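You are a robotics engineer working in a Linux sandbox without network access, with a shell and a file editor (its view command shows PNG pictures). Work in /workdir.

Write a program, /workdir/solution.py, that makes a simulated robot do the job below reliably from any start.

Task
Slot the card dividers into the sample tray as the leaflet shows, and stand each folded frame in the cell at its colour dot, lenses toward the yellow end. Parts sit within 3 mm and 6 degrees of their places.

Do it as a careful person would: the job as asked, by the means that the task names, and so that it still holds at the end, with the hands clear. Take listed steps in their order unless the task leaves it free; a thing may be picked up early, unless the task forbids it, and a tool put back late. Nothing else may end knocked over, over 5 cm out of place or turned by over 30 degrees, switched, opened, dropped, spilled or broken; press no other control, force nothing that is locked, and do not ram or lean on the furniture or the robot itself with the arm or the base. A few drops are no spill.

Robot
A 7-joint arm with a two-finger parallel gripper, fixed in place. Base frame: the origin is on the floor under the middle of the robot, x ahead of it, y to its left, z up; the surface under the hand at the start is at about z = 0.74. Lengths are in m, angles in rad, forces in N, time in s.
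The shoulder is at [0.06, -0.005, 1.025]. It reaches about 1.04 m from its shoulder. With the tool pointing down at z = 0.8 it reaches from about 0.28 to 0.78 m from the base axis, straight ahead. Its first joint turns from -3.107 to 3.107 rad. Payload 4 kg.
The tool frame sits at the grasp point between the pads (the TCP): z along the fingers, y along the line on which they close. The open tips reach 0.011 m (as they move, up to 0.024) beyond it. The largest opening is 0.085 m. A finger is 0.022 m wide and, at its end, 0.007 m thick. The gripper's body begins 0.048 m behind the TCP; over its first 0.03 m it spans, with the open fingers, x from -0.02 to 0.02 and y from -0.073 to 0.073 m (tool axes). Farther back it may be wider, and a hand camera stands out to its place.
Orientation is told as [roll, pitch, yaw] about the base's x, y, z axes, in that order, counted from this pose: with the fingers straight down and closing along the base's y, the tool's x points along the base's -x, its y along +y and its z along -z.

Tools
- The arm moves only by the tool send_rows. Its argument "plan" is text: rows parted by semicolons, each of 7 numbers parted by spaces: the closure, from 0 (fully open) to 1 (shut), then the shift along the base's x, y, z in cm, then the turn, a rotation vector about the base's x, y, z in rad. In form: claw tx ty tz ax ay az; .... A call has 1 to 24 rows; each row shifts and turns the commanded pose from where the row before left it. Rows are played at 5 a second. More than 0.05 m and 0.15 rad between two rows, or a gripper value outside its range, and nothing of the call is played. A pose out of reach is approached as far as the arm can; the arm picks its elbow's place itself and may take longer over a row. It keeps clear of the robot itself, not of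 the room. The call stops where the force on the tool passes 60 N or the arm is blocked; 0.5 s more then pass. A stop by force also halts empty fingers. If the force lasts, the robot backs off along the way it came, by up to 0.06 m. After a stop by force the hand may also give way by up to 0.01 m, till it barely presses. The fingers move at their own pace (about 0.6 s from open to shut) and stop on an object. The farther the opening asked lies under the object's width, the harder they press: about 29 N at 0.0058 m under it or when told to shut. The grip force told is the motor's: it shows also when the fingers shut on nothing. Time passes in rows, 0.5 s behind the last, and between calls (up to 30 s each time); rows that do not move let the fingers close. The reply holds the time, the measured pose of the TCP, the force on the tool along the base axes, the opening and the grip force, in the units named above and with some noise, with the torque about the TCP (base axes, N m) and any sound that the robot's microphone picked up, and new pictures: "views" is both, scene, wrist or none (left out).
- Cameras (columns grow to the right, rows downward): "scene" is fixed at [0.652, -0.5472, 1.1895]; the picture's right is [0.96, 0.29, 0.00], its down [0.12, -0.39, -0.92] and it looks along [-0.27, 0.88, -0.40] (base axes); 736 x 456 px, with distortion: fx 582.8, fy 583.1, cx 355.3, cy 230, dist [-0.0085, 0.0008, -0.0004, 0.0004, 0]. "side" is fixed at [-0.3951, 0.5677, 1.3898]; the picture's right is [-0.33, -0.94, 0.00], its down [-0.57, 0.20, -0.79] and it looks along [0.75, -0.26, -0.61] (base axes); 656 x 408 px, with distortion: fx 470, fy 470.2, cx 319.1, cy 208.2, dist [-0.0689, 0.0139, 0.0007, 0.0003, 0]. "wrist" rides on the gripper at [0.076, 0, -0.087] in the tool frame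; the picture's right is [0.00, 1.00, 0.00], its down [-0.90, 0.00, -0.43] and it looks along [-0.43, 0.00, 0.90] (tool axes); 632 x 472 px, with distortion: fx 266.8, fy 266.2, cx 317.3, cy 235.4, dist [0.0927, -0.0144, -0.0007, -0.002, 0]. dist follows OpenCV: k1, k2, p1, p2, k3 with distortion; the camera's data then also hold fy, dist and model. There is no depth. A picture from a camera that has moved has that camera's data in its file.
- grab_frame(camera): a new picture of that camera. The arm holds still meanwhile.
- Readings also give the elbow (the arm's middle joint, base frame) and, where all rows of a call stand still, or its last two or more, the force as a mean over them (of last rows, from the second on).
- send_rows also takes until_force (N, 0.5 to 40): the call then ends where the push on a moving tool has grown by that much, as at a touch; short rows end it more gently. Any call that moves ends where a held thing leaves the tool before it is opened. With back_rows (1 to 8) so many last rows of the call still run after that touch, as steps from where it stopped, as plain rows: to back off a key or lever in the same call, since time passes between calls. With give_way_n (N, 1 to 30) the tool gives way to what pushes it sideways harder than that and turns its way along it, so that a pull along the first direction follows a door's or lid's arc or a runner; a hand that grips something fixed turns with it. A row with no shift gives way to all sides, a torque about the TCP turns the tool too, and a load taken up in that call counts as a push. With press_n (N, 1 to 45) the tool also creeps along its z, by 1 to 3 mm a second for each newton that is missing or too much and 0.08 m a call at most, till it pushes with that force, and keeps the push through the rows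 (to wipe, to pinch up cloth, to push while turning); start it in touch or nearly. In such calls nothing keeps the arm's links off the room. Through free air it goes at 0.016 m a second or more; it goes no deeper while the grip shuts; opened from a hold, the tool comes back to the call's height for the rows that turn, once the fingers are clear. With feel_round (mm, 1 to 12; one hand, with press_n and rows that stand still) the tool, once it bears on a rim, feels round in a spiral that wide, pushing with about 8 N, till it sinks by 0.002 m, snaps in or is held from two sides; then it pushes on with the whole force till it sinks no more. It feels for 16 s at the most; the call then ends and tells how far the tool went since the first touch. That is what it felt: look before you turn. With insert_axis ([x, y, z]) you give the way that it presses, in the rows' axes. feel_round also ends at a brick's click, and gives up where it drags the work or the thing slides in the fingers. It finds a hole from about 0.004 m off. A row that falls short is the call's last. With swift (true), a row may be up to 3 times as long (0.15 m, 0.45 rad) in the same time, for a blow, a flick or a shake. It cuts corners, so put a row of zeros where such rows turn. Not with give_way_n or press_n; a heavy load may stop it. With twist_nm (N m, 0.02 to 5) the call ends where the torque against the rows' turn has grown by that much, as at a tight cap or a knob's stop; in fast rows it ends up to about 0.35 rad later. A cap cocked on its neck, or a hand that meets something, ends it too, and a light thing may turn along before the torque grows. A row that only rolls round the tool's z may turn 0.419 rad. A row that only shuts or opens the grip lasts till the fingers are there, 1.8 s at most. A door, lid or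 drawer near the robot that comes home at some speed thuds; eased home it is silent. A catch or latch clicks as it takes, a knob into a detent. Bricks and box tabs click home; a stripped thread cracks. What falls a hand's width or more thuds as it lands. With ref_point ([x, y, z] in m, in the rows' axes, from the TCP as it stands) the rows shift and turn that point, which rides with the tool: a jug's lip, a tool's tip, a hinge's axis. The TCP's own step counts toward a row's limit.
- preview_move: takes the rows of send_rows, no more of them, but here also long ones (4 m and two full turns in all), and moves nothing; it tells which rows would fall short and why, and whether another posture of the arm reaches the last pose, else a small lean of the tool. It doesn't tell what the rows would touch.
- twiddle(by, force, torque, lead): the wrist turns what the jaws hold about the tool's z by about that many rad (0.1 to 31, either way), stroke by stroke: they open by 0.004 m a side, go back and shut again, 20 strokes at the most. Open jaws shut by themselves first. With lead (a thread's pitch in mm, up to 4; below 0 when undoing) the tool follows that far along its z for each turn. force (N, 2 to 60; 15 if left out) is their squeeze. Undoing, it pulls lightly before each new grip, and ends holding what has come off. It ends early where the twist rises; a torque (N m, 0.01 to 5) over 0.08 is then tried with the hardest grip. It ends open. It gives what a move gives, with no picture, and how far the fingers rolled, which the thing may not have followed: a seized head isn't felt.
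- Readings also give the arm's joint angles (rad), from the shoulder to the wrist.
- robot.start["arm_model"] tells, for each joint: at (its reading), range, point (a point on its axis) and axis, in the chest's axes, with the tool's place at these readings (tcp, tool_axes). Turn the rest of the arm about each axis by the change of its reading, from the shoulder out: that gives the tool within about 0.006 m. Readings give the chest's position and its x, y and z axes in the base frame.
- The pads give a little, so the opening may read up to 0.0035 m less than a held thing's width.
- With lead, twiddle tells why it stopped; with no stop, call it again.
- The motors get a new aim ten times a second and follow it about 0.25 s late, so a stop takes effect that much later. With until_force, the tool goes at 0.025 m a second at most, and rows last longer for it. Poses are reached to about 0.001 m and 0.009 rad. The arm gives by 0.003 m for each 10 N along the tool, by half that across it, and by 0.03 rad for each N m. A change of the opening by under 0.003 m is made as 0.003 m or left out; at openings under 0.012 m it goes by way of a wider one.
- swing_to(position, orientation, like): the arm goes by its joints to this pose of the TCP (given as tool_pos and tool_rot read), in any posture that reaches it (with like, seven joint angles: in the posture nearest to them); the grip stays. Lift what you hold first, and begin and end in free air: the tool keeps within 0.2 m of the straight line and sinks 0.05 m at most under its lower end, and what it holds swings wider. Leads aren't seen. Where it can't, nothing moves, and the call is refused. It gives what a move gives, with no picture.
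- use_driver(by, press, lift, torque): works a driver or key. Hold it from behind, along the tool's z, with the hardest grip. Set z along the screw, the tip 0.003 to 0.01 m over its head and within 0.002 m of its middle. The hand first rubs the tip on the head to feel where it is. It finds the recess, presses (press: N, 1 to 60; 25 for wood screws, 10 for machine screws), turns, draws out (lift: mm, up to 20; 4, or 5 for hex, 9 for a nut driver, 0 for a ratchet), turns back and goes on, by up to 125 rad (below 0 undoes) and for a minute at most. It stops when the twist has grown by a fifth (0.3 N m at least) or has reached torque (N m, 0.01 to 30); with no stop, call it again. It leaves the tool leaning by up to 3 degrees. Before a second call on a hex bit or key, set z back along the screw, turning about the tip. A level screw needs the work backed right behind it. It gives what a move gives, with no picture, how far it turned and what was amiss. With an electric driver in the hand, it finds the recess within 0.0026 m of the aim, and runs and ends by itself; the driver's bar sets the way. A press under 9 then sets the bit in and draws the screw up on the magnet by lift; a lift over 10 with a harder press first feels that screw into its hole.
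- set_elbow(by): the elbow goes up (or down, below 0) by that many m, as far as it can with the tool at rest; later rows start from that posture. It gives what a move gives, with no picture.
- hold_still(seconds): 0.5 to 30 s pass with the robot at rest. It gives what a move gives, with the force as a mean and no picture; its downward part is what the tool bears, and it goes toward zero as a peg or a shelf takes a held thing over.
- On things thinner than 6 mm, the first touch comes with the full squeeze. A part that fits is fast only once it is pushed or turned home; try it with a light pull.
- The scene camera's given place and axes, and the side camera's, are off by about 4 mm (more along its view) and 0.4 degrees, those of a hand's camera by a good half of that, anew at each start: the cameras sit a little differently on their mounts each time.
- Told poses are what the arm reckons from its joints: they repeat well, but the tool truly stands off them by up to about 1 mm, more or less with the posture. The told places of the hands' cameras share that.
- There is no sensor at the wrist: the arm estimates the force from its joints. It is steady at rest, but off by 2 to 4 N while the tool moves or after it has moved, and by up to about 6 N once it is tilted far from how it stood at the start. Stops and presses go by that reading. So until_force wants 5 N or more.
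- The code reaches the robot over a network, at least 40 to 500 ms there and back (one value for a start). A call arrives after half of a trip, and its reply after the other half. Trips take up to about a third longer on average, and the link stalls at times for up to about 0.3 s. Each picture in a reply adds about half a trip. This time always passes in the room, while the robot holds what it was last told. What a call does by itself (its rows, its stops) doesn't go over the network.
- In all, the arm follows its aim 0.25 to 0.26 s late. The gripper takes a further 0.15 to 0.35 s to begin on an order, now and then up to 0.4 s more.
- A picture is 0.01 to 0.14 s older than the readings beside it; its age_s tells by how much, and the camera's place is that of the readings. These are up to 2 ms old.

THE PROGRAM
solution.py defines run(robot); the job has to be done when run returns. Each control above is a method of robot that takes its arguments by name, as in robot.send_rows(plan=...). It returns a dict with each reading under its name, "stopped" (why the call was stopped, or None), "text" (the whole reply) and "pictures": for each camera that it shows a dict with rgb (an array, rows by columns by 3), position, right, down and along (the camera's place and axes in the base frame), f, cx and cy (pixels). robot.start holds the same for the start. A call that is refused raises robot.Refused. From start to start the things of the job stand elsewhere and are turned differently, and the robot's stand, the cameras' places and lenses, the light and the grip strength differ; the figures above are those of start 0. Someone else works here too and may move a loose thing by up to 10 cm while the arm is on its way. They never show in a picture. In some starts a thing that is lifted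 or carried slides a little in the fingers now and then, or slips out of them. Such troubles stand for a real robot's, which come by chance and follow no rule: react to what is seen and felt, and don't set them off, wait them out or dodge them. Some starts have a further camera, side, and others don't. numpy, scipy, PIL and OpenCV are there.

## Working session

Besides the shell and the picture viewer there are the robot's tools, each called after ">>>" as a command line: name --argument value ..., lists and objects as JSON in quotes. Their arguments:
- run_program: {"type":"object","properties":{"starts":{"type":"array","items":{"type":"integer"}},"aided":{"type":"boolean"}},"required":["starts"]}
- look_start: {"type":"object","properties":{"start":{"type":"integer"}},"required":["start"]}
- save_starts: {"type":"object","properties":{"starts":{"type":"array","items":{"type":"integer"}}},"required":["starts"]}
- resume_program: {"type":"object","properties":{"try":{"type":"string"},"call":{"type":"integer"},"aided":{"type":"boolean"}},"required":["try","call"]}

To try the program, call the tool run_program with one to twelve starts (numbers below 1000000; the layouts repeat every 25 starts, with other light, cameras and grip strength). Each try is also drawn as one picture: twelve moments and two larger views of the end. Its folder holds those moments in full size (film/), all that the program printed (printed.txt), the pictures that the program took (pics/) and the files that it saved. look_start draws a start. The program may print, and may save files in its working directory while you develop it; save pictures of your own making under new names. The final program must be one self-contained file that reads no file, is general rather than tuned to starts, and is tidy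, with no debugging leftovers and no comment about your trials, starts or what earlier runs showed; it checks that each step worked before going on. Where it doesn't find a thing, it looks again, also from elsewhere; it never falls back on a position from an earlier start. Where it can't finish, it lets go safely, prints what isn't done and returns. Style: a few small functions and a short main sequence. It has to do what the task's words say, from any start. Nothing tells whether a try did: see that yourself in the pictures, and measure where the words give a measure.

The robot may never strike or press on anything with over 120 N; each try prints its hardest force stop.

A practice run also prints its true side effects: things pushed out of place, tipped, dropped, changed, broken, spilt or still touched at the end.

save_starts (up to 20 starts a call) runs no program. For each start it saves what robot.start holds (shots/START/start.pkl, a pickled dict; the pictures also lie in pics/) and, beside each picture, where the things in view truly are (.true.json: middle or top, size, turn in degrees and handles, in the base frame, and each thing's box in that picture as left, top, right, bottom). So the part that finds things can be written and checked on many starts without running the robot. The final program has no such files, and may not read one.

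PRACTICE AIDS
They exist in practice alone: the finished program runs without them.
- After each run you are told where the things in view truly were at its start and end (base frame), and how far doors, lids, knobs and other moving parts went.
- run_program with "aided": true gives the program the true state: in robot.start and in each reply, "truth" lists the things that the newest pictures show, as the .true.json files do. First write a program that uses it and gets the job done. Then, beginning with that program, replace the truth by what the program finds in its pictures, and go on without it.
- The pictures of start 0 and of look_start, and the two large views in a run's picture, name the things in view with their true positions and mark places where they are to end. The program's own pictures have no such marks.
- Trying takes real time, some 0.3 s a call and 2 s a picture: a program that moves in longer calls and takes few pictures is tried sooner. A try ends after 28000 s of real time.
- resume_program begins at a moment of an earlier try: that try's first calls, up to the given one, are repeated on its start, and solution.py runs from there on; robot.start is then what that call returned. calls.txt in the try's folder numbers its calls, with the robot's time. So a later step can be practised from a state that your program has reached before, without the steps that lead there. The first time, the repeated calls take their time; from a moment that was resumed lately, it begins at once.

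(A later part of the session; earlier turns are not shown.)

```bash
cd /workdir && ls src dev | head -150 && cat src/h_frames.py
```

```text
dev:
aid.py
ba0.pkl
base.py
build.py
cam.py
cheat.py
check.py
ed.py
ends.py
ev.py
ex1.py
ex2.py
ex3.py
ex4.py
ex5.py
frame_ba.py
gather.py
geo.py
lay.py
lib.py
lm.py
mont.py
sf.py
slips.py
solution_023.py
solution_039.py
solution_047.py
t_bench.py
t_cal.py
t_cell.py
t_clear.py
t_col.py
t_cue.py
t_drop_last.py
t_e.py
t_end.py
t_fr.py
t_full.py
t_h2.py
t_hunt.py
t_ins.py
t_leaf.py
t_lens.py
t_loose.py
t_loose2.py
t_ly.py
t_lysp.py
t_mc.py
t_mc1.py
t_mount.py
t_moved.py
t_mv.py
t_notch.py
t_ob.py
t_pin.py
t_pink.py
t_plan.py
t_post.py
t_reach.py
t_rib.py
t_room.py
t_spot.py
t_spot2.py
t_sum.py
t_tin.py
t_top.py
t_tray.py
t_x.py
t_zoom.py
tl.py
tray_ba.py
tray_ba2.py
x_cdrop.py
x_drop.py
x_far.py
x_low.py
x_moved.py
x_res.py
x_right.py
x_scoop.py
x_stand.py

src:
a_geometry.py
b_shapes.py
c_fit.py
d_spot.py
e_arm.py
f_bench.py
f_room.py
f_stray.py
g_cards.py
h_frames.py
z_main.py


# ---------------------------------------------------------------- the frames

LOOSE = np.array([5, 3, 3, 200, 100, 120]) * MM
IN_CELL = np.array([6, 6, 0.5, 2, 2, 100]) * MM
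HOVER = 33 * MM     # a frame is set down from this height

# The hand in a frame's axes, the opening to come with, and how the frame rests when it is set down.
Grip = namedtuple("Grip", "pose opening rest")


def bridge_grip(T, target):
    """For a standing frame: one finger before the bridge and one behind the temples, as upright as reach allows."""
    def hand(flip, pitch, roll):
        return MIDDLE @ pose(roll=roll) @ pose(yaw=flip, pitch=pitch) @ pose(z=TIP - 9 * MM)

    options = [(flip, pitch, roll) for flip in (0, np.pi) for pitch in np.radians(range(-28, 29, 2))
               for roll in np.radians(range(-24, 25, 3))]
    return Grip(hand(*min(options, key=lambda o: effort(T @ hand(*o)) + 2.5 * o[1] ** 2 + 5 * o[2] ** 2
                          + min(1.5, effort(raised(target, HOVER) @ hand(*o[:2], 0))))), 33 * MM, STANDING)


def fallen_grip(T):
    """For a fallen frame: across a lens, leaning so that it can be set upright; out of reach, by both temples."""
    hand = pose(-34.6 * MM, -7 * MM, 20.5 * MM, np.pi / 2, np.radians(74)) @ pose(11 * MM, 0, 18.3 * MM)
    if stretch(T @ hand @ pose(z=0.03)) < REACH:
        return Grip(hand, 63 * MM, STANDING)
    hands = [MIDDLE @ pose(roll=-np.pi / 2) @ pose(z=TIP - 3 * MM) @ flip for flip in FLIPS]
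    return Grip(inv(T) @ leaned(min((T @ hand for hand in hands), key=effort), TIP - 8 * MM), 16 * MM, FACE_DOWN)


class Frame:
    """A frame that goes into the cell at its dot, with its lenses toward the yellow end."""

    def __init__(self, bench, colour, index):
        self.bench, self.arm, self.colour, self.name = bench, bench.arm, colour, f"{colour} frame"
        self.cell = pose((index - 2.5) * PITCH - 7.3 * MM, 0, FLOOR, -np.pi / 2)
        self.off = None

    def pinch(self, T, grip, lift):
        """Comes down on the frame along the fingers and takes it; gives its pose in the hand."""
        arm, hand = self.arm, leaned(T @ grip.pose, TIP)
        over = leaned(hand @ pose(z=0.03), TIP)
        arm.open_to(grip.opening)
        arm.travel(over)
        arm.trim(over, FINE)
        arm.touch(hand @ inv(over) @ arm.aim)
        arm.grip(grip.opening - 15 * MM, grip.opening - 2 * MM)
        held = inv(arm.hand) @ T
        arm.lift(lift)
        return held

    def in_hand(self, view, held, scene):
        """Measures how the frame sits in the fingers, which may have set it square to them."""
        found = fit_frame(view, FRAMES[self.colour], view.hand @ held, scene, LOOSE)
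        return inv(view.hand) @ found.pose if found.share > 0.4 else held

    def take(self, target):
        """Takes the frame from where it stands or lies; gives its pose in the hand, and the grip."""
        bench, arm = self.bench, self.arm
        for _ in range(3):
            T = bench.locate(self.colour)
            grip = bridge_grip(T, target) if upright(T) else fallen_grip(T)
            arm.travel(min((raised(T @ grip.pose @ pose(0.03, y), 0.06) for y in (0.055, -0.055)), key=stretch))
            if bench.measure(self.colour, arm.look()) and upright(bench.poses[self.colour]) == upright(T):
                held = self.pinch(bench.poses[self.colour], grip, 0.06)
                return self.in_hand(arm.look(), held, ()), grip
        raise Trouble("it did not show where it was")

    def set_down(self, T, held, height=HOVER):
        """Lowers the held frame from a height until it rests, and lets go; held by a lens, it lands rims first."""
        lean = pose(roll=np.radians(4) * (abs(held[1, 0]) > 0.5))
        self.arm.trim(leaned(raised(T @ lean @ inv(held), height), -held[2, 3]), FINE)
        self.arm.touch(raised(self.arm.aim, -height - 1 * MM))
        self.arm.release()
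        self.bench.poses[self.colour] = T

    def carry(self, held):
        """Carries the held frame into its cell."""
        bench = self.bench
        view = bench.visit("tray", raised(self.cell @ inv(held), 0.045))
        self.set_down(bench.poses["tray"] @ self.cell, self.in_hand(view, held, bench.scene("tray")))

    def stage(self, held, rest):
        """Sets the held frame on the empty short holder, with the hand over the edge, to take it afresh."""
        bench, arm, holder = self.bench, self.arm, self.bench.locate("short holder")
        others = [T for colour, T in bench.poses.items() if colour in FRAMES and colour != self.colour]
        if bench.cards["short holder"] or any(on_holder(T, holder) for T in others):
            raise Trouble("there is no free place to set it down")
        places = [holder @ pose(z=HOLDER_TOP, yaw=k * np.pi / 60) @ pose(0, 25 * MM) @ rest for k in range(120)]
        T = min(places, key=lambda T: effort(raised(T @ inv(held), 0.045)) + abs(polar(T @ inv(held))[3]))
        arm.travel(raised(T @ inv(held), 0.045))
        self.set_down(T, self.in_hand(arm.look(), held, bench.scene("short holder")))

    def move(self):
        target = self.bench.locate("tray") @ self.cell
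        if self.off is not None:
            grip = bridge_grip(target, target)._replace(opening=31 * MM)
            return self.set_down(target, self.pinch(target @ self.off, grip, 5 * MM), 5 * MM)
        for _ in range(4):
            held, grip = self.take(target)
            square = upright(held) and abs(held[1, 2]) < 0.14
            if square and stretch(raised(target @ inv(held), HOVER)) < REACH + 15 * MM:
                return self.carry(held)
            self.stage(held, grip.rest)
        return None

    def is_home(self):
        """Looks into the cell; keeps how far off the frame is, if it stands there."""
        bench, self.off = self.bench, None
        stances = [self.cell @ MIDDLE @ pose(yaw=yaw) @ pose(0.025, 0, 0.075) for yaw in CROSSWISE]
        view = bench.visit("tray", bench.easiest("tray", stances))
        target = bench.poses["tray"] @ self.cell
        found = fit_frame(view, FRAMES[self.colour], target, bench.scene("tray"), IN_CELL)
        if found.share < 0.45:
            return False
        self.off = inv(target) @ slid(target, found.pose)
        return norm(self.off[:2, 3]) < 1.8 * MM and abs(yaw_of(self.off)) < np.radians(3)
```

```bash
cd /workdir && cat dev/check.py && cat dev/t_cell.py && cat dev/t_leaf.py && cat src/z_main.py
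```

```text
import sys,numpy as np
# lines: start | tray x y yaw | 2 long x y yaw | 5 short | 6 frames   (mm, degrees)
for line in sys.stdin:
    if not line.strip(): continue
    n,*p=line.split('|'); tray,L,S,F=[np.array(q.split(),float).reshape(-1,3) for q in p]
    a=np.radians(tray[0,2]); R=np.array([[np.cos(a),-np.sin(a)],[np.sin(a),np.cos(a)]]); o=tray[0,:2]+R@[4,7]
    own=lambda P:(P[:,:2]-o)@R
    l=own(L); l=l[l[:,1].argsort()]-[[0,-74.3],[0,74.3]]
    s=own(S); s=s[s[:,0].argsort()]-[[(i-2)*49.7,0] for i in range(5)]
    f=own(F); f=f[f[:,0].argsort()]-[[(i-2.5)*49.7-7.3,0] for i in range(6)]
    w=lambda d,m:np.abs((d+m/2)%m-m/2).max()
    print(n,'long %.1f mm %d deg | short %.1f mm %d deg | frames %.1f mm %d deg'%(np.hypot(*l.T).max(),w(L[:,2]-tray[0,2],180),np.hypot(*s.T).max(),w(S[:,2]-tray[0,2]-90,180),np.hypot(*f.T).max(),w(F[:,2]-tray[0,2]+90,360)),'mean frame',f.mean(0).round(1))
from lib import *
import re
W=[];D={};F=[];rel=[];C0=[];C1=[];LG=[]
for run in sorted(glob.glob('/workdir/runs/'+sys.argv[1]+'*')):
    if not os.path.exists(run+'/log.pkl'): continue
    L=pickle.load(open(run+'/log.pkl','rb'))
    if len(L['log'])<60: continue
    for l in open(run+'/log.txt'):
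        m=re.search(r' (\S+) (black|red|brown|blue|pink|green) .*true (\S+) (\S+) (\S+) yaw (\S+)',l)
        if m and abs(float(m[4]))<4: D.setdefault(m[1],[]).append([float(m[k]) for k in(3,4,5,6)])
    M=L['moves']
    for k,(n,tag,r) in enumerate(M):
        if tag=='carry/set_down/release/open_to':
            W.append((M[k-1][2]['grip_width']*1e3,r['grip_width']*1e3)); a=r['tool_rot'][2]; y=np.array([-np.sin(a),np.cos(a),0])
            rel.append((abs((np.array(r['contact_force'])-M[k-1][2]['contact_force'])@y),M[k-1][2]['contact_force'][2]))
    def cards(es,name='short card divider'):
        out={}
        for e in es:
            tr=[t for t in e['truth'] if t['name']=='sample tray']
            if not tr: continue
            for t in e['truth']:
                if t['name']==name:
                    p=(inv(tpose(tr[0]))@tpose(t))[:2,3]/MM
                    if name[0]=='l': out[np.sign(p[1])]=p-[0,np.sign(p[1])*74.3]
                    elif abs(p[1])<5: out[round(p[0]/49.67)]=p-[round(p[0]/49.67)*49.67,0]
        return out
    first=[i for i,e in enumerate(L['log']) if any(f[0] in FRAMES for f in e.get('fits',[])) and e['tag']=='take'][0]
    a,b=cards(L['log'][first-2:first]),cards(L['log'][-6:])
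    la,lb=cards(L['log'][first-2:first],'long card divider'),cards(L['log'][-6:],'long card divider')
    if len(a)==5 and len(b)==5: C0.append([a[n] for n in range(-2,3)]); C1.append([b[n] for n in range(-2,3)])
    if len(la)==2 and len(lb)==2: LG.append([la[-1],la[1],lb[-1],lb[1]])
print('width held/open',np.percentile(W,[5,50,95],axis=0).T)
print('side force on release, down force',np.percentile(rel,[50,90,100],axis=0).T)
for k,v in D.items(): print(k,len(v),'true-fit mean',np.mean(v,0),'sd',np.std(v,0))
print('short before frames',np.mean(C0,0).T,'after',np.mean(C1,0).T,len(C0)); print('long before/after',np.mean(LG,0).T)
from lib import *
from scipy.ndimage import gaussian_filter1d
S=5; W,Hh=int(350*S),int(220*S)
to=lambda p:np.c_[(175-p[:,0])*S,(p[:,1]+115)*S]
def undist(n):
    d=json.load(open(f'/workdir/runs/004_start0/pics/{n}_wrist.json')); im=cv2.imread(f'/workdir/runs/004_start0/pics/{n}_wrist.png')
    K=np.array([[d['f'],0,d['cx']],[0,d['fy'],d['cy']],[0,0,1]]); K2=K.copy(); K2[:2]*=5; K2[0,2]-=100*5; K2[1,2]-=150*5
    m=cv2.initUndistortRectifyMap(K,np.array(d['dist']),None,K2,(2400,1300),cv2.CV_32FC1)
    return cv2.remap(im,*m,cv2.INTER_CUBIC)
px=np.float32([(998,181),(832,195),(667,209),(506,222),(349,236),(1071,703),(883,712),(697,723),(516,733),(340,742)])+np.float32([450,150])
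mm=np.float32([((n-2)*49.7,y) for y in(-74.3,74.3) for n in range(5)])
H,_=cv2.findHomography(px,np.float32(to(mm)))
base=undist('065'); ref=cv2.warpPerspective(base,H,(W,Hh),flags=cv2.INTER_CUBIC)
sift=cv2.SIFT_create(contrastThreshold=.01); g=lambda i:cv2.cvtColor(i,cv2.COLOR_BGR2GRAY)
k0,d0=sift.detectAndCompute(g(base),None); ims=[ref]
for n in('063','067','069'):
    u=undist(n); k,d=sift.detectAndCompute(g(u),None)
    m=[a for a,b in cv2.BFMatcher().knnMatch(d,d0,k=2) if a.distance<.75*b.distance]
    A=np.float32([k[a.queryIdx].pt for a in m]); B=np.float32([k0[a.trainIdx].pt for a in m]); mv=np.linalg.norm(A-B,axis=1)>8
    G,_=cv2.findHomography(A[mv],B[mv],cv2.RANSAC,3)
    r=cv2.warpPerspective(u,H@G,(W,Hh),flags=cv2.INTER_CUBIC)
    mask=np.uint8((cv2.blur(g(r),(61,61))>75)&(cv2.blur(g(ref),(61,61))>75)); mask=cv2.erode(mask,np.ones((61,61)))
    _,E=cv2.findTransformECC(np.float32(g(ref)),np.float32(g(r)),np.eye(3,dtype=np.float32),cv2.MOTION_HOMOGRAPHY,(3,60,1e-6),mask,5)
    ims.append(cv2.warpPerspective(r,E,(W,Hh),flags=cv2.INTER_CUBIC|cv2.WARP_INVERSE_MAP))
cv2.imwrite('/workdir/v/m.jpg',np.vstack([np.hstack([cv2.resize(i,None,fx=.45,fy=.45,interpolation=cv2.INTER_AREA) for i in ims[a:a+2]]) for a in(0,2)]))
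pickle.dump(ims,open('/tmp/leaf.pkl','wb'))
def centre(im,x,y,dy=3,w=3.5,axis=0):
    u,v=to(np.array([[x,y]]))[0]; G=np.float32(g(im))
    if axis: G=G.T; u,v=v,u
    p=gaussian_filter1d(G[int(v-dy*S):int(v+dy*S)].mean(0),2); a=int(u-w*S); q=p[a:int(u+w*S)]; i=q.argmin()
    if i in(0,len(q)-1): return np.nan
    c=a+i+.5*(q[i-1]-q[i+1])/(q[i-1]-2*q[i]+q[i+1])
    return (c/S-115) if axis else 175-c/S
for im in ims:
    cards=np.array([[centre(im,(n-2)*49.7,y)-(n-2)*49.7 for n in range(5)] for y in(-55,-25,25,55)])
    print('cards',np.nanmedian(cards,0),'wall +150',round(centre(im,150,-40),2))
    out=[]
    for i in range(1,6):
        P=apply(pose((i-2.5)*PITCH-7.3*MM,0,0,-np.pi/2),FRAMES['black'].points)/MM; row=[]
        for y in(-25,25,40):
            xs=np.sort(P[abs(P[:,1]-y)<1.3,0]); groups=np.split(xs,np.where(np.diff(xs)>2.5)[0]+1)
            row.append([centre(im,q.mean(),y,1.5,2.5)-q.mean() for q in groups][:3]+[np.nan]*(3-len(groups)))
        out.append(row)
    out=np.array(out); print(' frames by line (front, inner, outer) at y',np.nanmedian(out,0).round(2).tolist(),'by cell',np.nanmedian(out,(1,2)))
    dots=[]
    for d in TRAY.dots/MM:
        u,v=np.int32(to(d[None])[0]); c=np.float32(im[v-35:v+36,u-45:u+46]); a=norm(c-np.median(c[:,[0,1,-2,-1]].reshape(-1,3),0),axis=2); m=cv2.moments(np.uint8(a>.5*a[25:45,35:55].mean()))
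        dots.append((175-(u-45+m['m10']/m['m00'])/S-d[0],(v-35+m['m01']/m['m00'])/S-115-d[1]))
    print(' dots',np.array(dots).T.round(2).tolist())


# ---------------------------------------------------------------- the job

def attempt(arm, step):
    """Runs a step; gives its result, or else backs off and gives what went wrong."""
    try:
        return step(), None
    except (Trouble, arm.robot.Refused) as trouble:
        with suppress(Trouble, arm.robot.Refused):
            arm.back_off()
        return None, str(trouble)


def place(arm, parts):
    """Moves the parts in turn until each is seen at its place; gives the reasons for those that never are."""
    undone = dict.fromkeys(parts)
    for _ in range(6):
        for part in list(undone):
            undone[part] = attempt(arm, part.move)[1] or "it does not sit at its place"
            if attempt(arm, part.is_home)[0]:
                del undone[part]
    return undone


def run(robot):
    arm = Arm(robot)
    bench = Bench(arm)
    if all(attempt(arm, bench.get_ready)[1] for _ in range(3)):
        print("Not done: nothing is placed, as the tray was not made out.")
        return
    frames = [Frame(bench, colour, index) for index, colour in enumerate(bench.dots)]
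    undone = {}
    for parts in [[divider] for divider in dividers(bench)] + [frames]:
        undone |= dict.fromkeys(parts, "it has to wait for a divider") if undone else place(arm, parts)
    if not undone:
        undone = place(arm, [frame for frame in frames if not attempt(arm, frame.is_home)[0]])
    attempt(arm, lambda: arm.lift(0.1))
    for part, reason in undone.items():
        print(f"Not done: {part.name}: {reason}.")
```

View /workdir/start0/pics/000_scene.png

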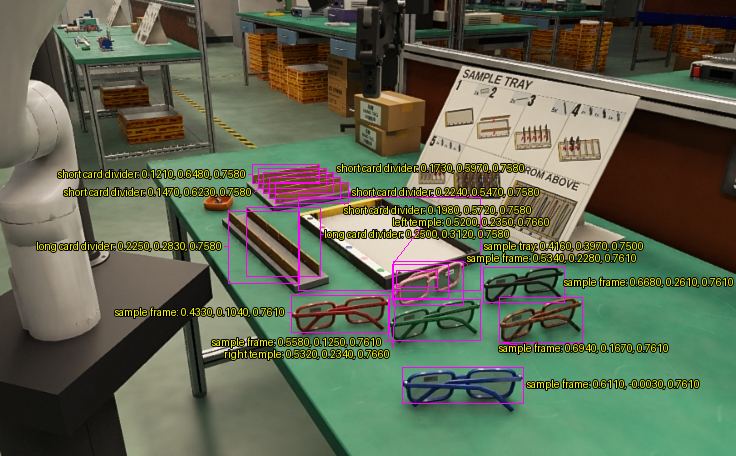

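```bash
cd /workdir && cat src/e_arm.py && ls runs | tail -30
```

```text
# ---------------------------------------------------------------- the arm

SHOULDER = np.array([0.06, 0.0, 1.025])
WRIST = np.array([0, 0, 0.3095])    # the wrist's centre in the hand frame
NEAREST, REACH = 0.28, 0.72         # from the shoulder to the wrist
STROKE = 85.1 * MM
CRUISE, SURVEY_HEIGHT = TABLE + 0.12, TABLE + 0.34
SAFE_RADIUS = 0.62                  # from the shoulder's axis; the leaflet stands beyond it
LEFTMOST = np.radians(90)           # the robot's mast comes near the elbow beyond this azimuth
ROUGH = np.array([1.2, 1.2, 1.2, 12, 12, 12]) * MM
FINE = np.array([0.7, 0.7, 1.2, 12, 12, 12]) * MM


def polar(T):
    """A hand pose as azimuth, radius, height, the wrist's turn from its middle, pitch and roll."""
    x, y, z = T[:3, 3] - [*SHOULDER[:2], 0]
    roll, pitch, yaw = Rotation.from_matrix(T[:3, :3]).as_euler("xyz")
    wrist = apply(T, WRIST) - SHOULDER
    azimuth = np.arctan2(y, x)
    aside = wrap(np.arctan2(wrist[1], wrist[0]) - azimuth)
    return np.array([azimuth, np.hypot(x, y), z, wrap(yaw - azimuth - aside + np.pi) + aside, pitch, roll])


def from_polar(azimuth, radius, z, turn, pitch=0.0, roll=0.0):
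    x, y = SHOULDER[:2] + radius * np.array([np.cos(azimuth), np.sin(azimuth)])
    return pose(x, y, z, azimuth + turn - np.pi, pitch, roll)


def stretch(T):
    return norm(apply(T, WRIST) - SHOULDER)


def effort(T):
    """How awkward a hand pose is: too far or too near, or near the end of the wrist's turn."""
    return 100 * max(0, stretch(T) - REACH, NEAREST - stretch(T)) + (polar(T)[3] / np.pi) ** 6


def leaned(T, depth=0.0):
    """The hand pose, leaned outward about a point that deep under the TCP just far enough to be in reach."""
    pivot = apply(T, np.array([0, 0, -depth]))
    axis = unit(np.cross(pivot - SHOULDER, [0, 0, 1]))
    for angle in np.radians(range(45)):
        lean = pose(*pivot) @ step_pose(np.r_[0, 0, 0, axis * angle]) @ pose(*-pivot) @ T
        if stretch(lean) <= REACH:
            break
    return lean


class Arm:
    """Moves the hand; keeps the commanded pose, the newest readings, and where it took and last held a thing."""

    def __init__(self, robot):
        self.robot, self.readings = robot, robot.start
        self.aim, self.claw, self.mount = self.hand, 0.0, MOUNT
        self.taken_at = self.held_at = None

    @property
    def hand(self):
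        roll, pitch, yaw = self.readings["tool_rot"]
        return pose(*self.readings["tool_pos"], yaw, pitch, roll)

    @property
    def width(self):
        return self.readings["grip_width"]

    def play(self, poses, **options):
        """Plays one row for each pose; tells whether the last one was reached."""
        for first in range(0, len(poses), 24):
            rows = []
            for T in poses[first:first + 24]:
                turn = Rotation.from_matrix(T[:3, :3] @ self.aim[:3, :3].T).as_rotvec()
                rows.append(" ".join(f"{v:.5f}" for v in (self.claw, *100 * (T - self.aim)[:3, 3], *turn)))
                self.aim = T
            self.readings = self.robot.send_rows(plan="; ".join(rows), **options)
            short = self.readings["stopped"] or (abs(pose_step(inv(self.aim) @ self.hand)) > 8 * ROUGH).any()
            if short:
                self.aim = self.hand
            if self.taken_at is not None:
                self.held_at = self.hand
                if self.width < 1 * MM or "left the tool" in str(short):
                    self.taken_at = None
                    raise Trouble("it slipped out of the fingers")
            if short:
                return False
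        return True

    def line(self, *stops, step=0.03, **options):
        """Moves straight from pose to pose."""
        poses = [self.aim]
        for T in stops:
            start, whole = poses[-1], pose_step(inv(poses[-1]) @ T)
            count = int(max(norm(whole[:3]) / step, norm(whole[3:]) / 0.12)) + 1
            poses += [start @ step_pose(whole * (k + 1) / count) for k in range(count)]
        return self.play(poses[1:], **options)

    def feel(self, *stops):
        """Moves gently from pose to pose, and stops at a touch."""
        return self.line(*stops, step=4 * MM, until_force=7)

    def touch(self, T):
        """Moves gently to a pose where the fingers, or what they hold, may just bear on something."""
        if not self.feel(pose(*4 * MM * unit((self.aim - T)[:3, 3])) @ T):
            raise Trouble("something was in the way")
        self.line(T)

    def lift(self, by):
        self.line(leaned(raised(self.aim, by)))

    def arc(self, *stops):
        """Moves round the shoulder through the poses, turning the wrist the way that its joint allows."""
        poses, start = [], polar(self.aim)
        for end in map(polar, stops):
            change = abs(end - start)
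            length = norm([change[0] * max(start[1], end[1]), change[1], change[2]])
            count = int(max(length / 0.04, (change[0] + change[3:].sum()) / 0.14)) + 1
            poses += [from_polar(*p) for p in np.linspace(start, end, count + 1)[1:]]
            start = end
        if not self.play(poses):
            raise Trouble("the arm did not get there")

    def travel(self, T):
        """Goes to a pose over the things on the bench, and on the near side of the leaflet."""
        start, end = polar(self.aim), polar(T)
        z, radius, way = max(start[2], end[2]), min(start[1], end[1], SAFE_RADIUS), []
        if norm((T - self.aim)[:3, 3]) > 0.13 or norm((end - start)[3:]) > 0.6:
            way = [from_polar(azimuth, radius, max(z, CRUISE), turn) for azimuth, _, _, turn, _, _ in (start, end)]
            z = CRUISE
        up, down = (leaned(raised(P, max(0, z - P[2, 3]))) for P in (self.aim, T))
        self.arc(up, *way, down, leaned(T))

    def trim(self, T, tolerance=ROUGH):
        """Moves to a pose in free air, and takes out what the arm is off by."""
        self.line(T)
        for _ in range(6):
            off = pose_step(inv(T) @ self.hand)
            if (abs(off) > 8 * ROUGH).any():
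                raise Trouble("the arm did not get there")
            if (abs(off) < tolerance).all():
                return
            self.line(self.aim @ step_pose(-0.7 * off))

    def unwind(self):
        """Swings by the joints, high over the bench, into the posture with the elbow up, if there is a way there."""
        self.lift(SURVEY_HEIGHT - self.aim[2, 3])
        azimuth = min(polar(self.hand)[0], LEFTMOST - 0.3)
        T, posture = from_polar(azimuth, 0.5, SURVEY_HEIGHT, np.pi / 2), [azimuth, 0.5, 0, 1.3, 0, 1.3, np.pi / 2]
        with suppress(self.robot.Refused):
            self.readings = self.robot.swing_to(position=T[:3, 3].tolist(), orientation=[0, 0, yaw_of(T)], like=posture)
        self.aim = self.hand

    def open_to(self, width):
        self.claw, self.taken_at = 1 - width / STROKE, None
        self.play([self.aim])

    def grip(self, thinnest, thickest):
        """Shuts the fingers, and checks that what they hold is as thick as it should be."""
        before = self.width
        self.open_to(0)
        if not thinnest < self.width < thickest:
            self.open_to(before)
            raise Trouble("the fingers missed it")
        self.taken_at = self.held_at = self.aim

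    def release(self):
        """Opens the fingers a little, and draws them out."""
        self.open_to(self.width + 5 * MM)
        self.line(leaned(self.aim @ pose(z=0.045)))

    def back_off(self):
        """Puts a held thing back where it came from, takes the hand up, and rights a wrist that has bent over."""
        with suppress(Trouble):
            if self.taken_at is not None:
                self.travel(raised(self.taken_at, 0.05))
                self.feel(self.taken_at)
                self.release()
        self.lift(max(0.02, CRUISE - self.aim[2, 3]))
        if self.readings["joint angles"][5] < 0 and self.taken_at is None:
            azimuth, _, _, turn, _, _ = polar(self.aim)
            with suppress(Trouble):
                self.travel(from_polar(azimuth, 0.5, SURVEY_HEIGHT, turn))
            self.unwind()

    def look(self):
        return View(self.robot.grab_frame(camera="wrist")["pictures"]["wrist"], self.mount, self.width)
044_start204
044_start205
044_start207
044_start209
044_start211
044_start212
044_start214
045_start208
045_start215
045_start216
045_start217
045_start218
045_start220
045_start221
045_start222
045_start223
046_start210
046_start213
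046_start224
046_start225
047_start300
047_start301
047_start302
047_start303
047_start304
047_start305
047_start306
047_start307
047_start308
047_start309
```

```bash
cd /workdir && cat src/b_shapes.py
```

```text
# ---------------------------------------------------------------- shapes (sizes in mm)

BENCH = (70, 145, 105)
PAINT = {  # colour of the top and of the sides
    "wall": ((95, 90, 85), (35, 32, 30)), "yellow": ((250, 210, 85), (170, 120, 25)),
    "felt": ((215, 205, 190),) * 2, "label": ((245, 240, 230),) * 2,
    "card": ((215, 160, 85), (115, 75, 28)), "holder": ((140, 133, 130), (55, 60, 58)),
    "tin": ((215, 115, 55), (150, 70, 25)), "lens": ((88, 92, 80),) * 2, "finger": ((35, 35, 33),) * 2}
FRAME_COLOURS = {"black": (35, 40, 38), "red": (150, 35, 30), "brown": (115, 65, 35),
                 "blue": (35, 55, 130), "pink": (215, 140, 150), "green": (35, 85, 50)}
DOT_COLOURS = {"black": (95, 90, 88), "red": (225, 95, 85), "brown": (155, 110, 85),
               "blue": (110, 135, 200), "pink": (245, 180, 195), "green": (115, 180, 115)}
PITCH = 49.7 * MM       # from cell to cell
RAIL = 74.3 * MM        # from the tray's middle to a long divider
FLOOR = 4 * MM          # of the tray, and of the holders' slots
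CARD_HEIGHT, HOLDER_TOP = 28 * MM, 13 * MM
LONG_SLOTS, SHORT_SLOTS = np.array([19, -19]) * MM, np.array([72, 36, 0, -36, -72]) * MM    # in the holders
TIP = 24.2 * MM         # of nearly shut fingers, below the TCP


def contrast(colours, step, lightness):
    """How far colours go along a step in colour, with that much weight on lightness."""
    weight = step - (1 - lightness) * step.mean(-1, keepdims=True)
    return (colours * weight).sum(-1) / ((step * weight).sum(-1) + 1e-9)


def box(x0, x1, y0, y1, z0, z1, paint):
    return np.array([x0, y0, z0]) * MM, np.array([x1, y1, z1]) * MM, paint


def box_edges(boxes, spacing):
    """Points along the edges of boxes, and the edges' directions."""
    points, directions = [], []
    for low, high, _ in boxes:
        for axis in np.flatnonzero(high - low > 1.5 * MM):
            n = int((high - low)[axis] / spacing) + 1
            for corner in ((0, 0), (0, 1), (1, 0), (1, 1)):
                share = np.insert(np.tile(np.array(corner, float), (n, 1)), axis, (np.arange(n) + 0.5) / n, 1)
                points.append(low + share * (high - low))
                directions.append(np.tile(np.eye(3)[axis], (n, 1)))
    return np.vstack(points), np.vstack(directions)


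class Solid:
    """A thing made of painted boxes, with round dots on it."""
    lightness = 0.15    # counts little on its edges, as shadows lie beside them

    def __init__(self, boxes, dots=(), spacing=4 * MM):
        self.boxes, self.dots = boxes, np.reshape(dots, (-1, 3))
        self.points, self.directions = box_edges(boxes, spacing)

    def outline(self, view, T, scene):
        """Edge points in sight (own frame), the way across each (base frame) and the step in colour."""
        rays = apply(T, self.points) - view.eye
        across = unit(np.cross(rays, self.directions @ T[:3, :3].T))
        probes = [cast(view, unit(rays) + across * px / view.focal, [(self, T), *scene])
                  for px in (-2, -0.3, 0.3, 2)]
        (_, far_a), (depth_a, a), (depth_b, b), (_, far_b) = probes
        keep = (abs(np.minimum(depth_a, depth_b) - norm(rays, axis=1)) < 2 * MM) & (norm(b - a, axis=1) > 70)
        keep &= (abs(contrast(np.array([far_a - a, far_b - b]), b - a, self.lightness)) < 0.4).all(0)
        ring = np.array([[np.cos(t), np.sin(t), 0] for t in np.arange(12) * np.pi / 6])
        rims = (self.dots[:, None] + 6 * MM * ring).reshape(-1, 3)
        outward = np.tile(ring, (len(self.dots), 1)) @ T[:3, :3].T
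        sight = apply(T, rims) - view.eye
        clear = cast(view, unit(sight), scene)[0] > norm(sight, axis=1)
        tangent = np.cross(T[:3, 2], outward)
        return (np.vstack([self.points[keep], rims[clear]]),
                np.vstack([across[keep], unit(np.cross(tangent, -sight))[clear]]),
                np.vstack([(b - a)[keep], np.full((clear.sum(), 3), 90.0)]))


class Card(Solid):
    """A divider: its x runs along it, and its z from its foot to its top edge."""

    def __init__(self, half, notches):
        super().__init__([box(-half, half, -1, 1, 0, 28, "card")], spacing=2 * MM)
        self.half, self.notches = half * MM, np.array(notches)


class Wire:
    """A spectacle frame, made of tubes. Its x runs along it, and its lenses face -y."""
    boxes = ()

    def __init__(self, colour, lightness, lines):
        self.colour, self.lightness = np.array(colour, float), lightness
        self.points = np.vstack([(p[1:] + p[:-1]) / 2 for p, _ in lines])
        self.directions = np.vstack([unit(p[1:] - p[:-1]) for p, _ in lines])
        self.radii = np.vstack([np.tile(r, (len(p) - 1, 1)) for p, r in lines])

    def outline(self, view, T, scene):
        sight = apply(inv(T), view.eye) - self.points
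        across = np.cross(sight, self.directions)
        slanted = np.tile(norm(across, axis=1) > 0.2 * norm(sight, axis=1), 2)
        across = unit(across)
        half = norm(across * self.radii, axis=1, keepdims=True)
        points = np.vstack([self.points + half * across, self.points - half * across])
        outward = np.vstack([across, -across]) @ T[:3, :3].T
        rays = apply(T, points) - view.eye
        beside = unit(rays) + outward * 2 / view.focal
        depth, behind = cast(view, beside, [(LENSES, T), *scene])
        keep = slanted & (depth > norm(rays, axis=1) - 4 * MM) & ~self.covers(view, T, beside)
        step = behind - self.colour
        step -= step.mean(1, keepdims=True) * (behind == PAINT["lens"][0]).all(1, keepdims=True)    # by hue alone
        keep &= norm(step, axis=1) > 30
        return points[keep], outward[keep], step[keep]

    def covers(self, view, T, rays):
        """Which of the rays from the camera meet a tube."""
        rays, centres = unit(rays @ T[:3, :3]), self.points - apply(inv(T), view.eye)
        miss = centres[None] - (rays @ centres.T)[..., None] * rays[:, None]
        return (norm(miss / self.radii, axis=2) < 1).any(1)


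def tube(corners, radii):
    """A line of even short steps through the corners, with the tube's radii along x, y and z."""
    corners = np.array(corners, float)
    along = np.r_[0, np.cumsum(norm(np.diff(corners, axis=0), axis=1))]
    at = np.linspace(0, along[-1], int(along[-1] / 2) + 2)
    return np.stack([np.interp(at, along, c) for c in corners.T], 1) * MM, np.array(radii) * MM


def frame_lines():
    lines = [tube([(-8, -4.5, 30.4), (0, -5.5, 30.4), (8, -4.5, 30.4)], (1.7, 2.4, 1.7))]
    rim = [(34.6 + sx * (14.3 + 0.9 * sz) + 11.6 * np.cos(t), 21.3 + sz * 7.5 + 11.6 * np.sin(t))
           for k, (sx, sz) in enumerate(((1, 1), (-1, 1), (-1, -1), (1, -1)))
           for t in (k + np.linspace(0, 1, 5)) * np.pi / 2]
    for side, fold in ((1, np.radians(8)), (-1, 0)):
        temple = [(side * (67.5 - s * np.cos(fold)), 5.5 + s * np.sin(fold), z)
                  for s, z in ((0, 32.1), (84, 32), (100, 24.8), (122, 3.7))]
        lines += [tube([(side * x, -3.9 - x / 36 + x * x / 670, z) for x, z in rim + rim[:1]], (2.1, 2.4, 2.1)),
                  tube(temple, (2.3, 1.45, 2.3)),
                  tube([(side * 60, -0.1, 32), (side * 66.4, 0.9, 32)], (2, 2.2, 2.5)),
                  tube([(side * 66.4, 0, 32), (side * 66.4, 6, 32)], (2, 2, 2.5))]
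    return lines


def tip_depth(opening):
    """How far the fingertips lie below the TCP."""
    return np.sqrt((57.5 * MM) ** 2 - (opening / 2 - 5.5 * MM) ** 2) - 33 * MM


def pads(opening):
    """The two finger pads in the hand frame."""
    half, tip = opening / MM / 2, tip_depth(opening) / MM
    return Solid([box(-11, 11, y, y + 7, -tip, 37 - tip, "finger") for y in (half, -half - 7)], spacing=1.5 * MM)


TRAY = Solid([box(-148, 148, -85, 85, 0, 4, "felt"), box(-159.6, -147.7, -102.8, 89.2, 0, 20, "yellow"),
              box(148, 152, -103, 89, 0, 20, "wall"), box(-148, 148, 85, 89, 0, 20, "wall"),
              box(-148, 148, -103, -85, 0, 20, "wall"), box(-143.8, 143.8, -101.6, -86.2, 20, 20.1, "label")],
             [((i - 2.5) * PITCH, -93.9 * MM, 20.1 * MM) for i in range(6)])
GUIDES = Solid([box(x, x + 8, y, y + 11, 4, 20, "wall") for x in (-148, 140) for y in (-80, 69)])   # in the tray
LENSES = Solid([box(x - 24, x + 24, -2.6, -2.4, 4.3, 38.3, "lens") for x in (-34.6, 34.6)])
FOOTPRINT = Solid([box(-65, 65, -25, 25, 0, 5, "lens")])     # of a fallen frame
BULK = Solid([box(-68, 68, -8, 20, 0, 43, "lens")])          # of a frame
LONG_CARD = Card(147, [(n * PITCH, 0, 21 * MM) for n in range(-2, 3)])
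SHORT_CARD = Card(84, [(x, 0, 7 * MM) for x in (-RAIL, RAIL)])
LONG_HOLDER = Solid([box(-158, 158, -30, 30, 0, 13, "holder")])
SHORT_HOLDER = Solid([box(-95, 95, -85, 85, 0, 13, "holder")])
TIN = Solid([box(-26, 26, -26, 26, 0, 18, "tin")])
FRAMES = {name: Wire(colour, {"green": 1.0, "pink": 0.0}.get(name, 0.15), frame_lines())
          for name, colour in FRAME_COLOURS.items()}
SHAPES = {"tray": TRAY, "long holder": LONG_HOLDER, "short holder": SHORT_HOLDER, "tin": TIN, **FRAMES}

CENTRE = pose(z=CARD_HEIGHT / 2)        # of a card
FOOT_UP = pose(z=CARD_HEIGHT, roll=np.pi)
MIDDLE = pose(0, 5 * MM, 32 * MM)       # between a frame's bridge and its outer temple
STANDING = pose()
FACE_DOWN = pose(0, 21.3 * MM, 6.6 * MM, roll=np.pi / 2)
TOPPLED = pose(0, -27 * MM) @ FACE_DOWN     # from where it stood


def on_holder(T, holder):
    return (abs(inv(holder) @ T)[:2, 3] < SHORT_HOLDER.boxes[0][1][:2]).all()
```

```bash
cd /workdir/dev && cat aid.py && PYTHONPATH=. python3 t_cell.py '04[2456]' && PYTHONPATH=. python3 t_leaf.py
```

```text
# ================= development harness
import pickle,sys,traceback
np.set_printoptions(suppress=True,linewidth=200,precision=2)
def show(T): return np.r_[T[:3,3]*1000,np.degrees(Rotation.from_matrix(T[:3,:3]).as_euler('xyz'))]
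LOG=[]; SPY=None
def P(*a): LOG.append(' '.join(str(x) for x in (SPY.n,len(SPY.log)-1,*a)))
def stack(): return '/'.join(f.name for f in traceback.extract_stack() if f.name in WATCH)
WATCH=set('survey locate get_ready visit take pinch insert inspect is_home in_hand carry stage set_down trim touch feel grip open_to lift travel back_off release shift recover find drag stand_up regrip turn_over'.split())
class Spy:
    def __init__(s,robot):
        s.r=robot; s.start=robot.start; s.Refused=robot.Refused; s.log=[]; s.truth={}; s.last=robot.start; s.note(robot.start); s.n=0; s.now=[]; s.moves=[]; s.parts=[]
    def note(s,r):
        for t in r.get('truth') or []:
            if 'centre' in t and 'size' in t:
                for k in list(s.truth):
                    if k[0]==t['name'] and norm(np.subtract(k[1],t['centre']))<.012: del s.truth[k]
                s.truth[(t['name'],tuple(t['centre']))]=t
    def get(s,n): return [t for t in s.truth.values() if t['name']==n]
    def grab_frame(s,**k):
        r=s.r.grab_frame(**k); s.note(r); s.n+=1; s.now=r.get('truth') or []
        p=dict(r['pictures'][k['camera']]); p['rgb']=cv2.imencode('.png',p['rgb'])[1]
        s.log.append(dict(tag=stack(),pic=p,width=s.last['grip_width'],truth=r.get('truth'),call=s.n,cam=k['camera']))
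        return r
    def __getattr__(s,name):
        def f(**k):
            try: r=getattr(s.r,name)(**k); s.n+=1
            except s.Refused as e: print('REFUSED',name,str(e)[:200]); raise
            if 'grip_width' in r:
                s.last=r; tag=stack()
                s.moves.append((s.n,tag,{k:r[k] for k in ('time_s','tool_pos','tool_rot','contact_force','grip_width','grasp_force','stopped','joint angles')}))
                if 'short' in r['text']: P(tag,'SHORT',r['text'][:330].replace('\n',' '),r['joint angles'])
                if r['stopped'] or tag.endswith('insert/feel') or tag.endswith('touch') or tag.endswith('shift') or tag.endswith('feel') or tag.endswith('grip/open_to') or 'sound' in r['text'] or 'thud' in r['text']:
                    P(tag,'z %.1f F %s w %.1f %s'%(1000*(r['tool_pos'][2]-TABLE),r['contact_force'],r['grip_width']*1000,str(r['stopped'])[:110]),r.get('sound',''))
            return r
        return f
def tpose(t):
    T=pose(*t['centre'][:2],TABLE,np.radians(t['yaw']))
    if t['name']=='sample tray': T=T@pose(.004,.007)
    if t['name']=='short divider holder': T=T@pose(yaw=np.pi/2)
    if 'card' in t['name']: T=raised(T,t['foot_top_z'][0]-TABLE)
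    if t['name']=='sample frame':
        T=raised(T,t['foot_top_z'][0]-TABLE)
        if t['tilt']>80 and t['foot_top_z'][1]-t['foot_top_z'][0]<.016: T=T@FACE_DOWN
    return T
NAMES={id(TRAY):('tray','sample tray'),id(LONG_CARD):('lcard','long card divider'),id(SHORT_CARD):('scard','short card divider'),id(LONG_HOLDER):('lhold','long divider holder'),id(SHORT_HOLDER):('shold','short divider holder'),**{id(w):(c,'sample frame') for c,w in FRAMES.items()}}
_fit=fit; _best=best; _ff=fit_frame; QUIET=[0]
def note(shape,T,f):
    nm,tn=NAMES.get(id(shape),('?','?'))
    c=[t for t in SPY.now if t['name']==tn]; e=''
    if c:
        t=min(c,key=lambda t:norm((tpose(t)-f.pose)[:3,3])); d=show(inv(f.pose)@tpose(t)); e='true %.1f %.1f %.1f yaw %.1f tilt %d'%(*d[:3],(d[5]+90)%180-90,t['tilt'])
        if 'card' in nm:
            C=f.pose@CENTRE; t=min(c,key=lambda t:norm(t['centre']-C[:3,3])); e='true %s yaw %.1f tilt %.0f/%d'%(apply(inv(C),np.array(t['centre']))/MM,(t['yaw']-np.degrees(yaw_of(C))+90)%180-90,np.degrees(np.arccos(min(1,C[2,2]))),t['tilt'])
    SPY.log[-1].setdefault('fits',[]).append((nm,T,f.pose,f.share,f.ends,f.count))
    P(stack(),nm,'%.2f %.2f %d'%f[1:],'d',show(inv(T)@f.pose),e)
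def fit(views,shape,T,*a,**k):
    f=_fit(views,shape,T,*a,**k)
    if not QUIET[0] and not stack().endswith('locate'): note(shape,T,f)
    return f
def fit_frame(view,frame,T,*a):
    QUIET[0]=1; f=_ff(view,frame,T,*a); QUIET[0]=0; note(frame,T,f); return f
_flc=fit_loose_card
def fit_loose_card(views,card,T,*a):
    SPY.log[-1]['loose']=(card is LONG_CARD,T,[([k for k,v in globals().items() if v is s and k.isupper()][0],Q) for s,Q in a[0]],a[1],dict(BENCH_.poses))
    QUIET[0]=1; f=_flc(views,card,T,*a); QUIET[0]=0; note(card,T,f)
    print('FOUND %.2f %d'%(f.share,f.count),show(inv(BENCH_.poses['tray'])@f.pose@CENTRE).round().astype(int),LOG[-1].split('true')[-1]); return f
def _log(cls,name,what):
    f=getattr(cls,name)
    def g(self,*a): print(name.upper(),what(self,*a)); return f(self,*a)
    setattr(cls,name,g)
_log(Stray,'take',lambda s,T,p:'x %.0f roll %.0f d %.0f'%(p.pose[0,3]/MM,np.degrees(p.roll),28*np.cos(p.roll)+(tip_depth(p.opening)-(inv(pose(roll=p.roll))@p.pose)[2,3])/MM)+str(polar(T@p.pose)))
_log(Stray,'shift',lambda s,p:('STAND' if len(p.hands)>2 else 'ALONG',round(p.opening/MM),bool(p.grazing),*[show(inv(BENCH_.poses['tray'])@h)[:3].round().astype(int).tolist() for h in (p.hands[0],p.hands[1])]))
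_log(Divider,'turn_over',lambda s:'')
_print=print
def print(*a): P('PRINT',*a); _print(SPY.n,len(SPY.log)-1,*a)
_Bench=Bench.__init__
def _init(self,arm):
    global BENCH_; BENCH_=self; _Bench(self,arm)
Bench.__init__=_init
_spot=spot
def spot(views):
    QUIET[0]=1; r=_spot(views); QUIET[0]=0; P('SPOT',{k:list(map(int,show(T))) for k,T in r.items()})
    if SPY.n>32 or len(r)<10: print('SEARCH',stack(),len(r),[k for k,T in r.items() if not upright(T)])
    return r
_ti=Trouble.__init__
def _tinit(self,m): _ti(self,m); print('TROUBLE',stack(),m)
Trouble.__init__=_tinit
def _wrap(cls):
    mv,ih=cls.move,cls.is_home
    def move(self): P('MOVE',self.name); SPY.parts.append(self.name); return mv(self)
    def is_home(self):
        r=ih(self); (print if getattr(self,'stray',None) and r else P)('HOME',self.name,r); return r
    cls.move,cls.is_home=move,is_home
_wrap(Divider); _wrap(Frame)
_stage=Frame.stage
def _st(self,*a): print('STAGE',self.name); return _stage(self,*a)
Frame.stage=_st
_run=run
def run(robot):
    global SPY; SPY=Spy(robot)
    try: _run(SPY)
    finally:
        for t in SPY.now:
            if t.get('tilt',0)>12: _print('TILTED',t['name'],t['centre'],t['yaw'],t['tilt'],t['foot_top_z'])
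        _print('again',[n for i,n in enumerate(SPY.parts) if n in SPY.parts[:i]],'dots',BENCH_.dots==list(FRAMES),'pics',len(SPY.log),'calls',SPY.n,'time',SPY.last['time_s'])
        open('log.txt','w').write('\n'.join(LOG)+'\n')
        pickle.dump(dict(log=SPY.log,truth=list(SPY.truth.values()),mount=BENCH_.arm.mount,moves=SPY.moves,start=SPY.start.get('truth'),poses=BENCH_.poses),open('log.pkl','wb'))Traceback (most recent call last):
  File "/workdir/dev/t_cell.py", line 1, in <module>
    from lib import *
  File "/workdir/dev/lib.py", line 2, in <module>
    for _f in sorted(glob.glob('/workdir/src/[a-y]_*.py')): exec(compile(open(_f).read(),_f,'exec'))
                                                            ~~~~^^^^^^^^^^^^^^^^^^^^^^^^^^^^^^^^^^^^
  File "/workdir/src/a_geometry.py", line 11, in <module>
    import cv2
ModuleNotFoundError: No module named 'cv2'
```

```bash
cd /workdir/dev && echo $PYTHONPATH; python3 t_cell.py '04[2456]' && python3 t_leaf.py
```

```text
width held/open [[23.5 24.  24.2]
 [28.3 28.8 29.7]]
side force on release, down force [[0.48 1.42 4.34]
 [2.9  4.73 8.1 ]]
take 177 true-fit mean [-0.07  0.18 -0.09  0.05] sd [0.61 0.71 0.36 0.35]
take/in_hand 173 true-fit mean [-0.1  -0.04 -0.3   0.13] sd [0.68 0.85 1.19 0.33]
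carry/in_hand 168 true-fit mean [-0.29  0.21 -0.04  0.07] sd [0.72 0.57 0.86 0.34]
is_home/is_home 348 true-fit mean [ 0.    0.2  -0.03 -0.01] sd [0.52 0.63 0.34 0.34]
stage/in_hand 7 true-fit mean [ 0.74  0.49 -1.71  0.17] sd [1.06 0.66 1.95 0.3 ]
short before frames [[-0.25 -0.43 -0.59 -0.69 -0.93]
 [-0.5  -0.48 -0.65 -0.69 -0.62]] after [[-0.55 -0.75 -0.92 -1.1  -1.33]
 [-0.48 -0.61 -0.67 -0.78 -0.79]] 28
long before/after [[-0.51 -0.54 -1.06 -0.95]
 [-0.54 -0.6  -0.59 -0.72]]
cards [ 0.6   0.12  0.23  0.23 -0.27] wall +150 150.07
 frames by line (front, inner, outer) at y [[-0.8, -0.58, -0.86], [-0.9, -0.94, -0.94], [-1.13, -0.72, -1.2]] by cell [-0.86 -0.66 -0.97 -1.29 -0.77]
 dots [[0.88, 0.98, 0.64, 0.49, 0.47, 0.66], [0.56, -0.04, 0.19, -0.16, -0.57, -0.58]]
cards [0.4  0.24 0.34 0.41 0.07] wall +150 149.84
 frames by line (front, inner, outer) at y [[-0.81, -0.5, -1.07], [-0.99, -0.96, -1.01], [-0.91, -0.87, -1.05]] by cell [-0.89 -0.82 -1.15 -1.21 -0.99]
 dots [[0.86, 0.95, 0.5, 0.61, 0.49, 0.78], [0.61, -0.1, -0.37, -0.22, -0.33, -0.42]]
cards [ 0.55  0.28  0.09 -0.12  0.37] wall +150 150.1
 frames by line (front, inner, outer) at y [[-0.77, -0.68, -0.79], [-0.55, -1.09, -1.13], [-0.95, -1.16, -1.2]] by cell [-0.79 -0.64 -1.13 -1.22  1.12]
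 dots [[0.8, 0.93, 0.56, 0.69, 0.64, 0.71], [0.63, -0.22, -0.19, -0.1, -0.39, -0.3]]
cards [0.49 0.43 0.14 0.28 0.3 ] wall +150 150.04
 frames by line (front, inner, outer) at y [[-0.75, -0.73, -0.8], [-1.0, -0.69, -0.7], [-1.14, -0.83, -0.86]] by cell [-0.64 -0.69 -1.1  -0.97 -0.62]
 dots [[0.9, 0.81, 0.66, 0.55, 0.64, 0.59], [0.73, -0.17, 0.06, -0.36, -0.54, -0.4]]
```

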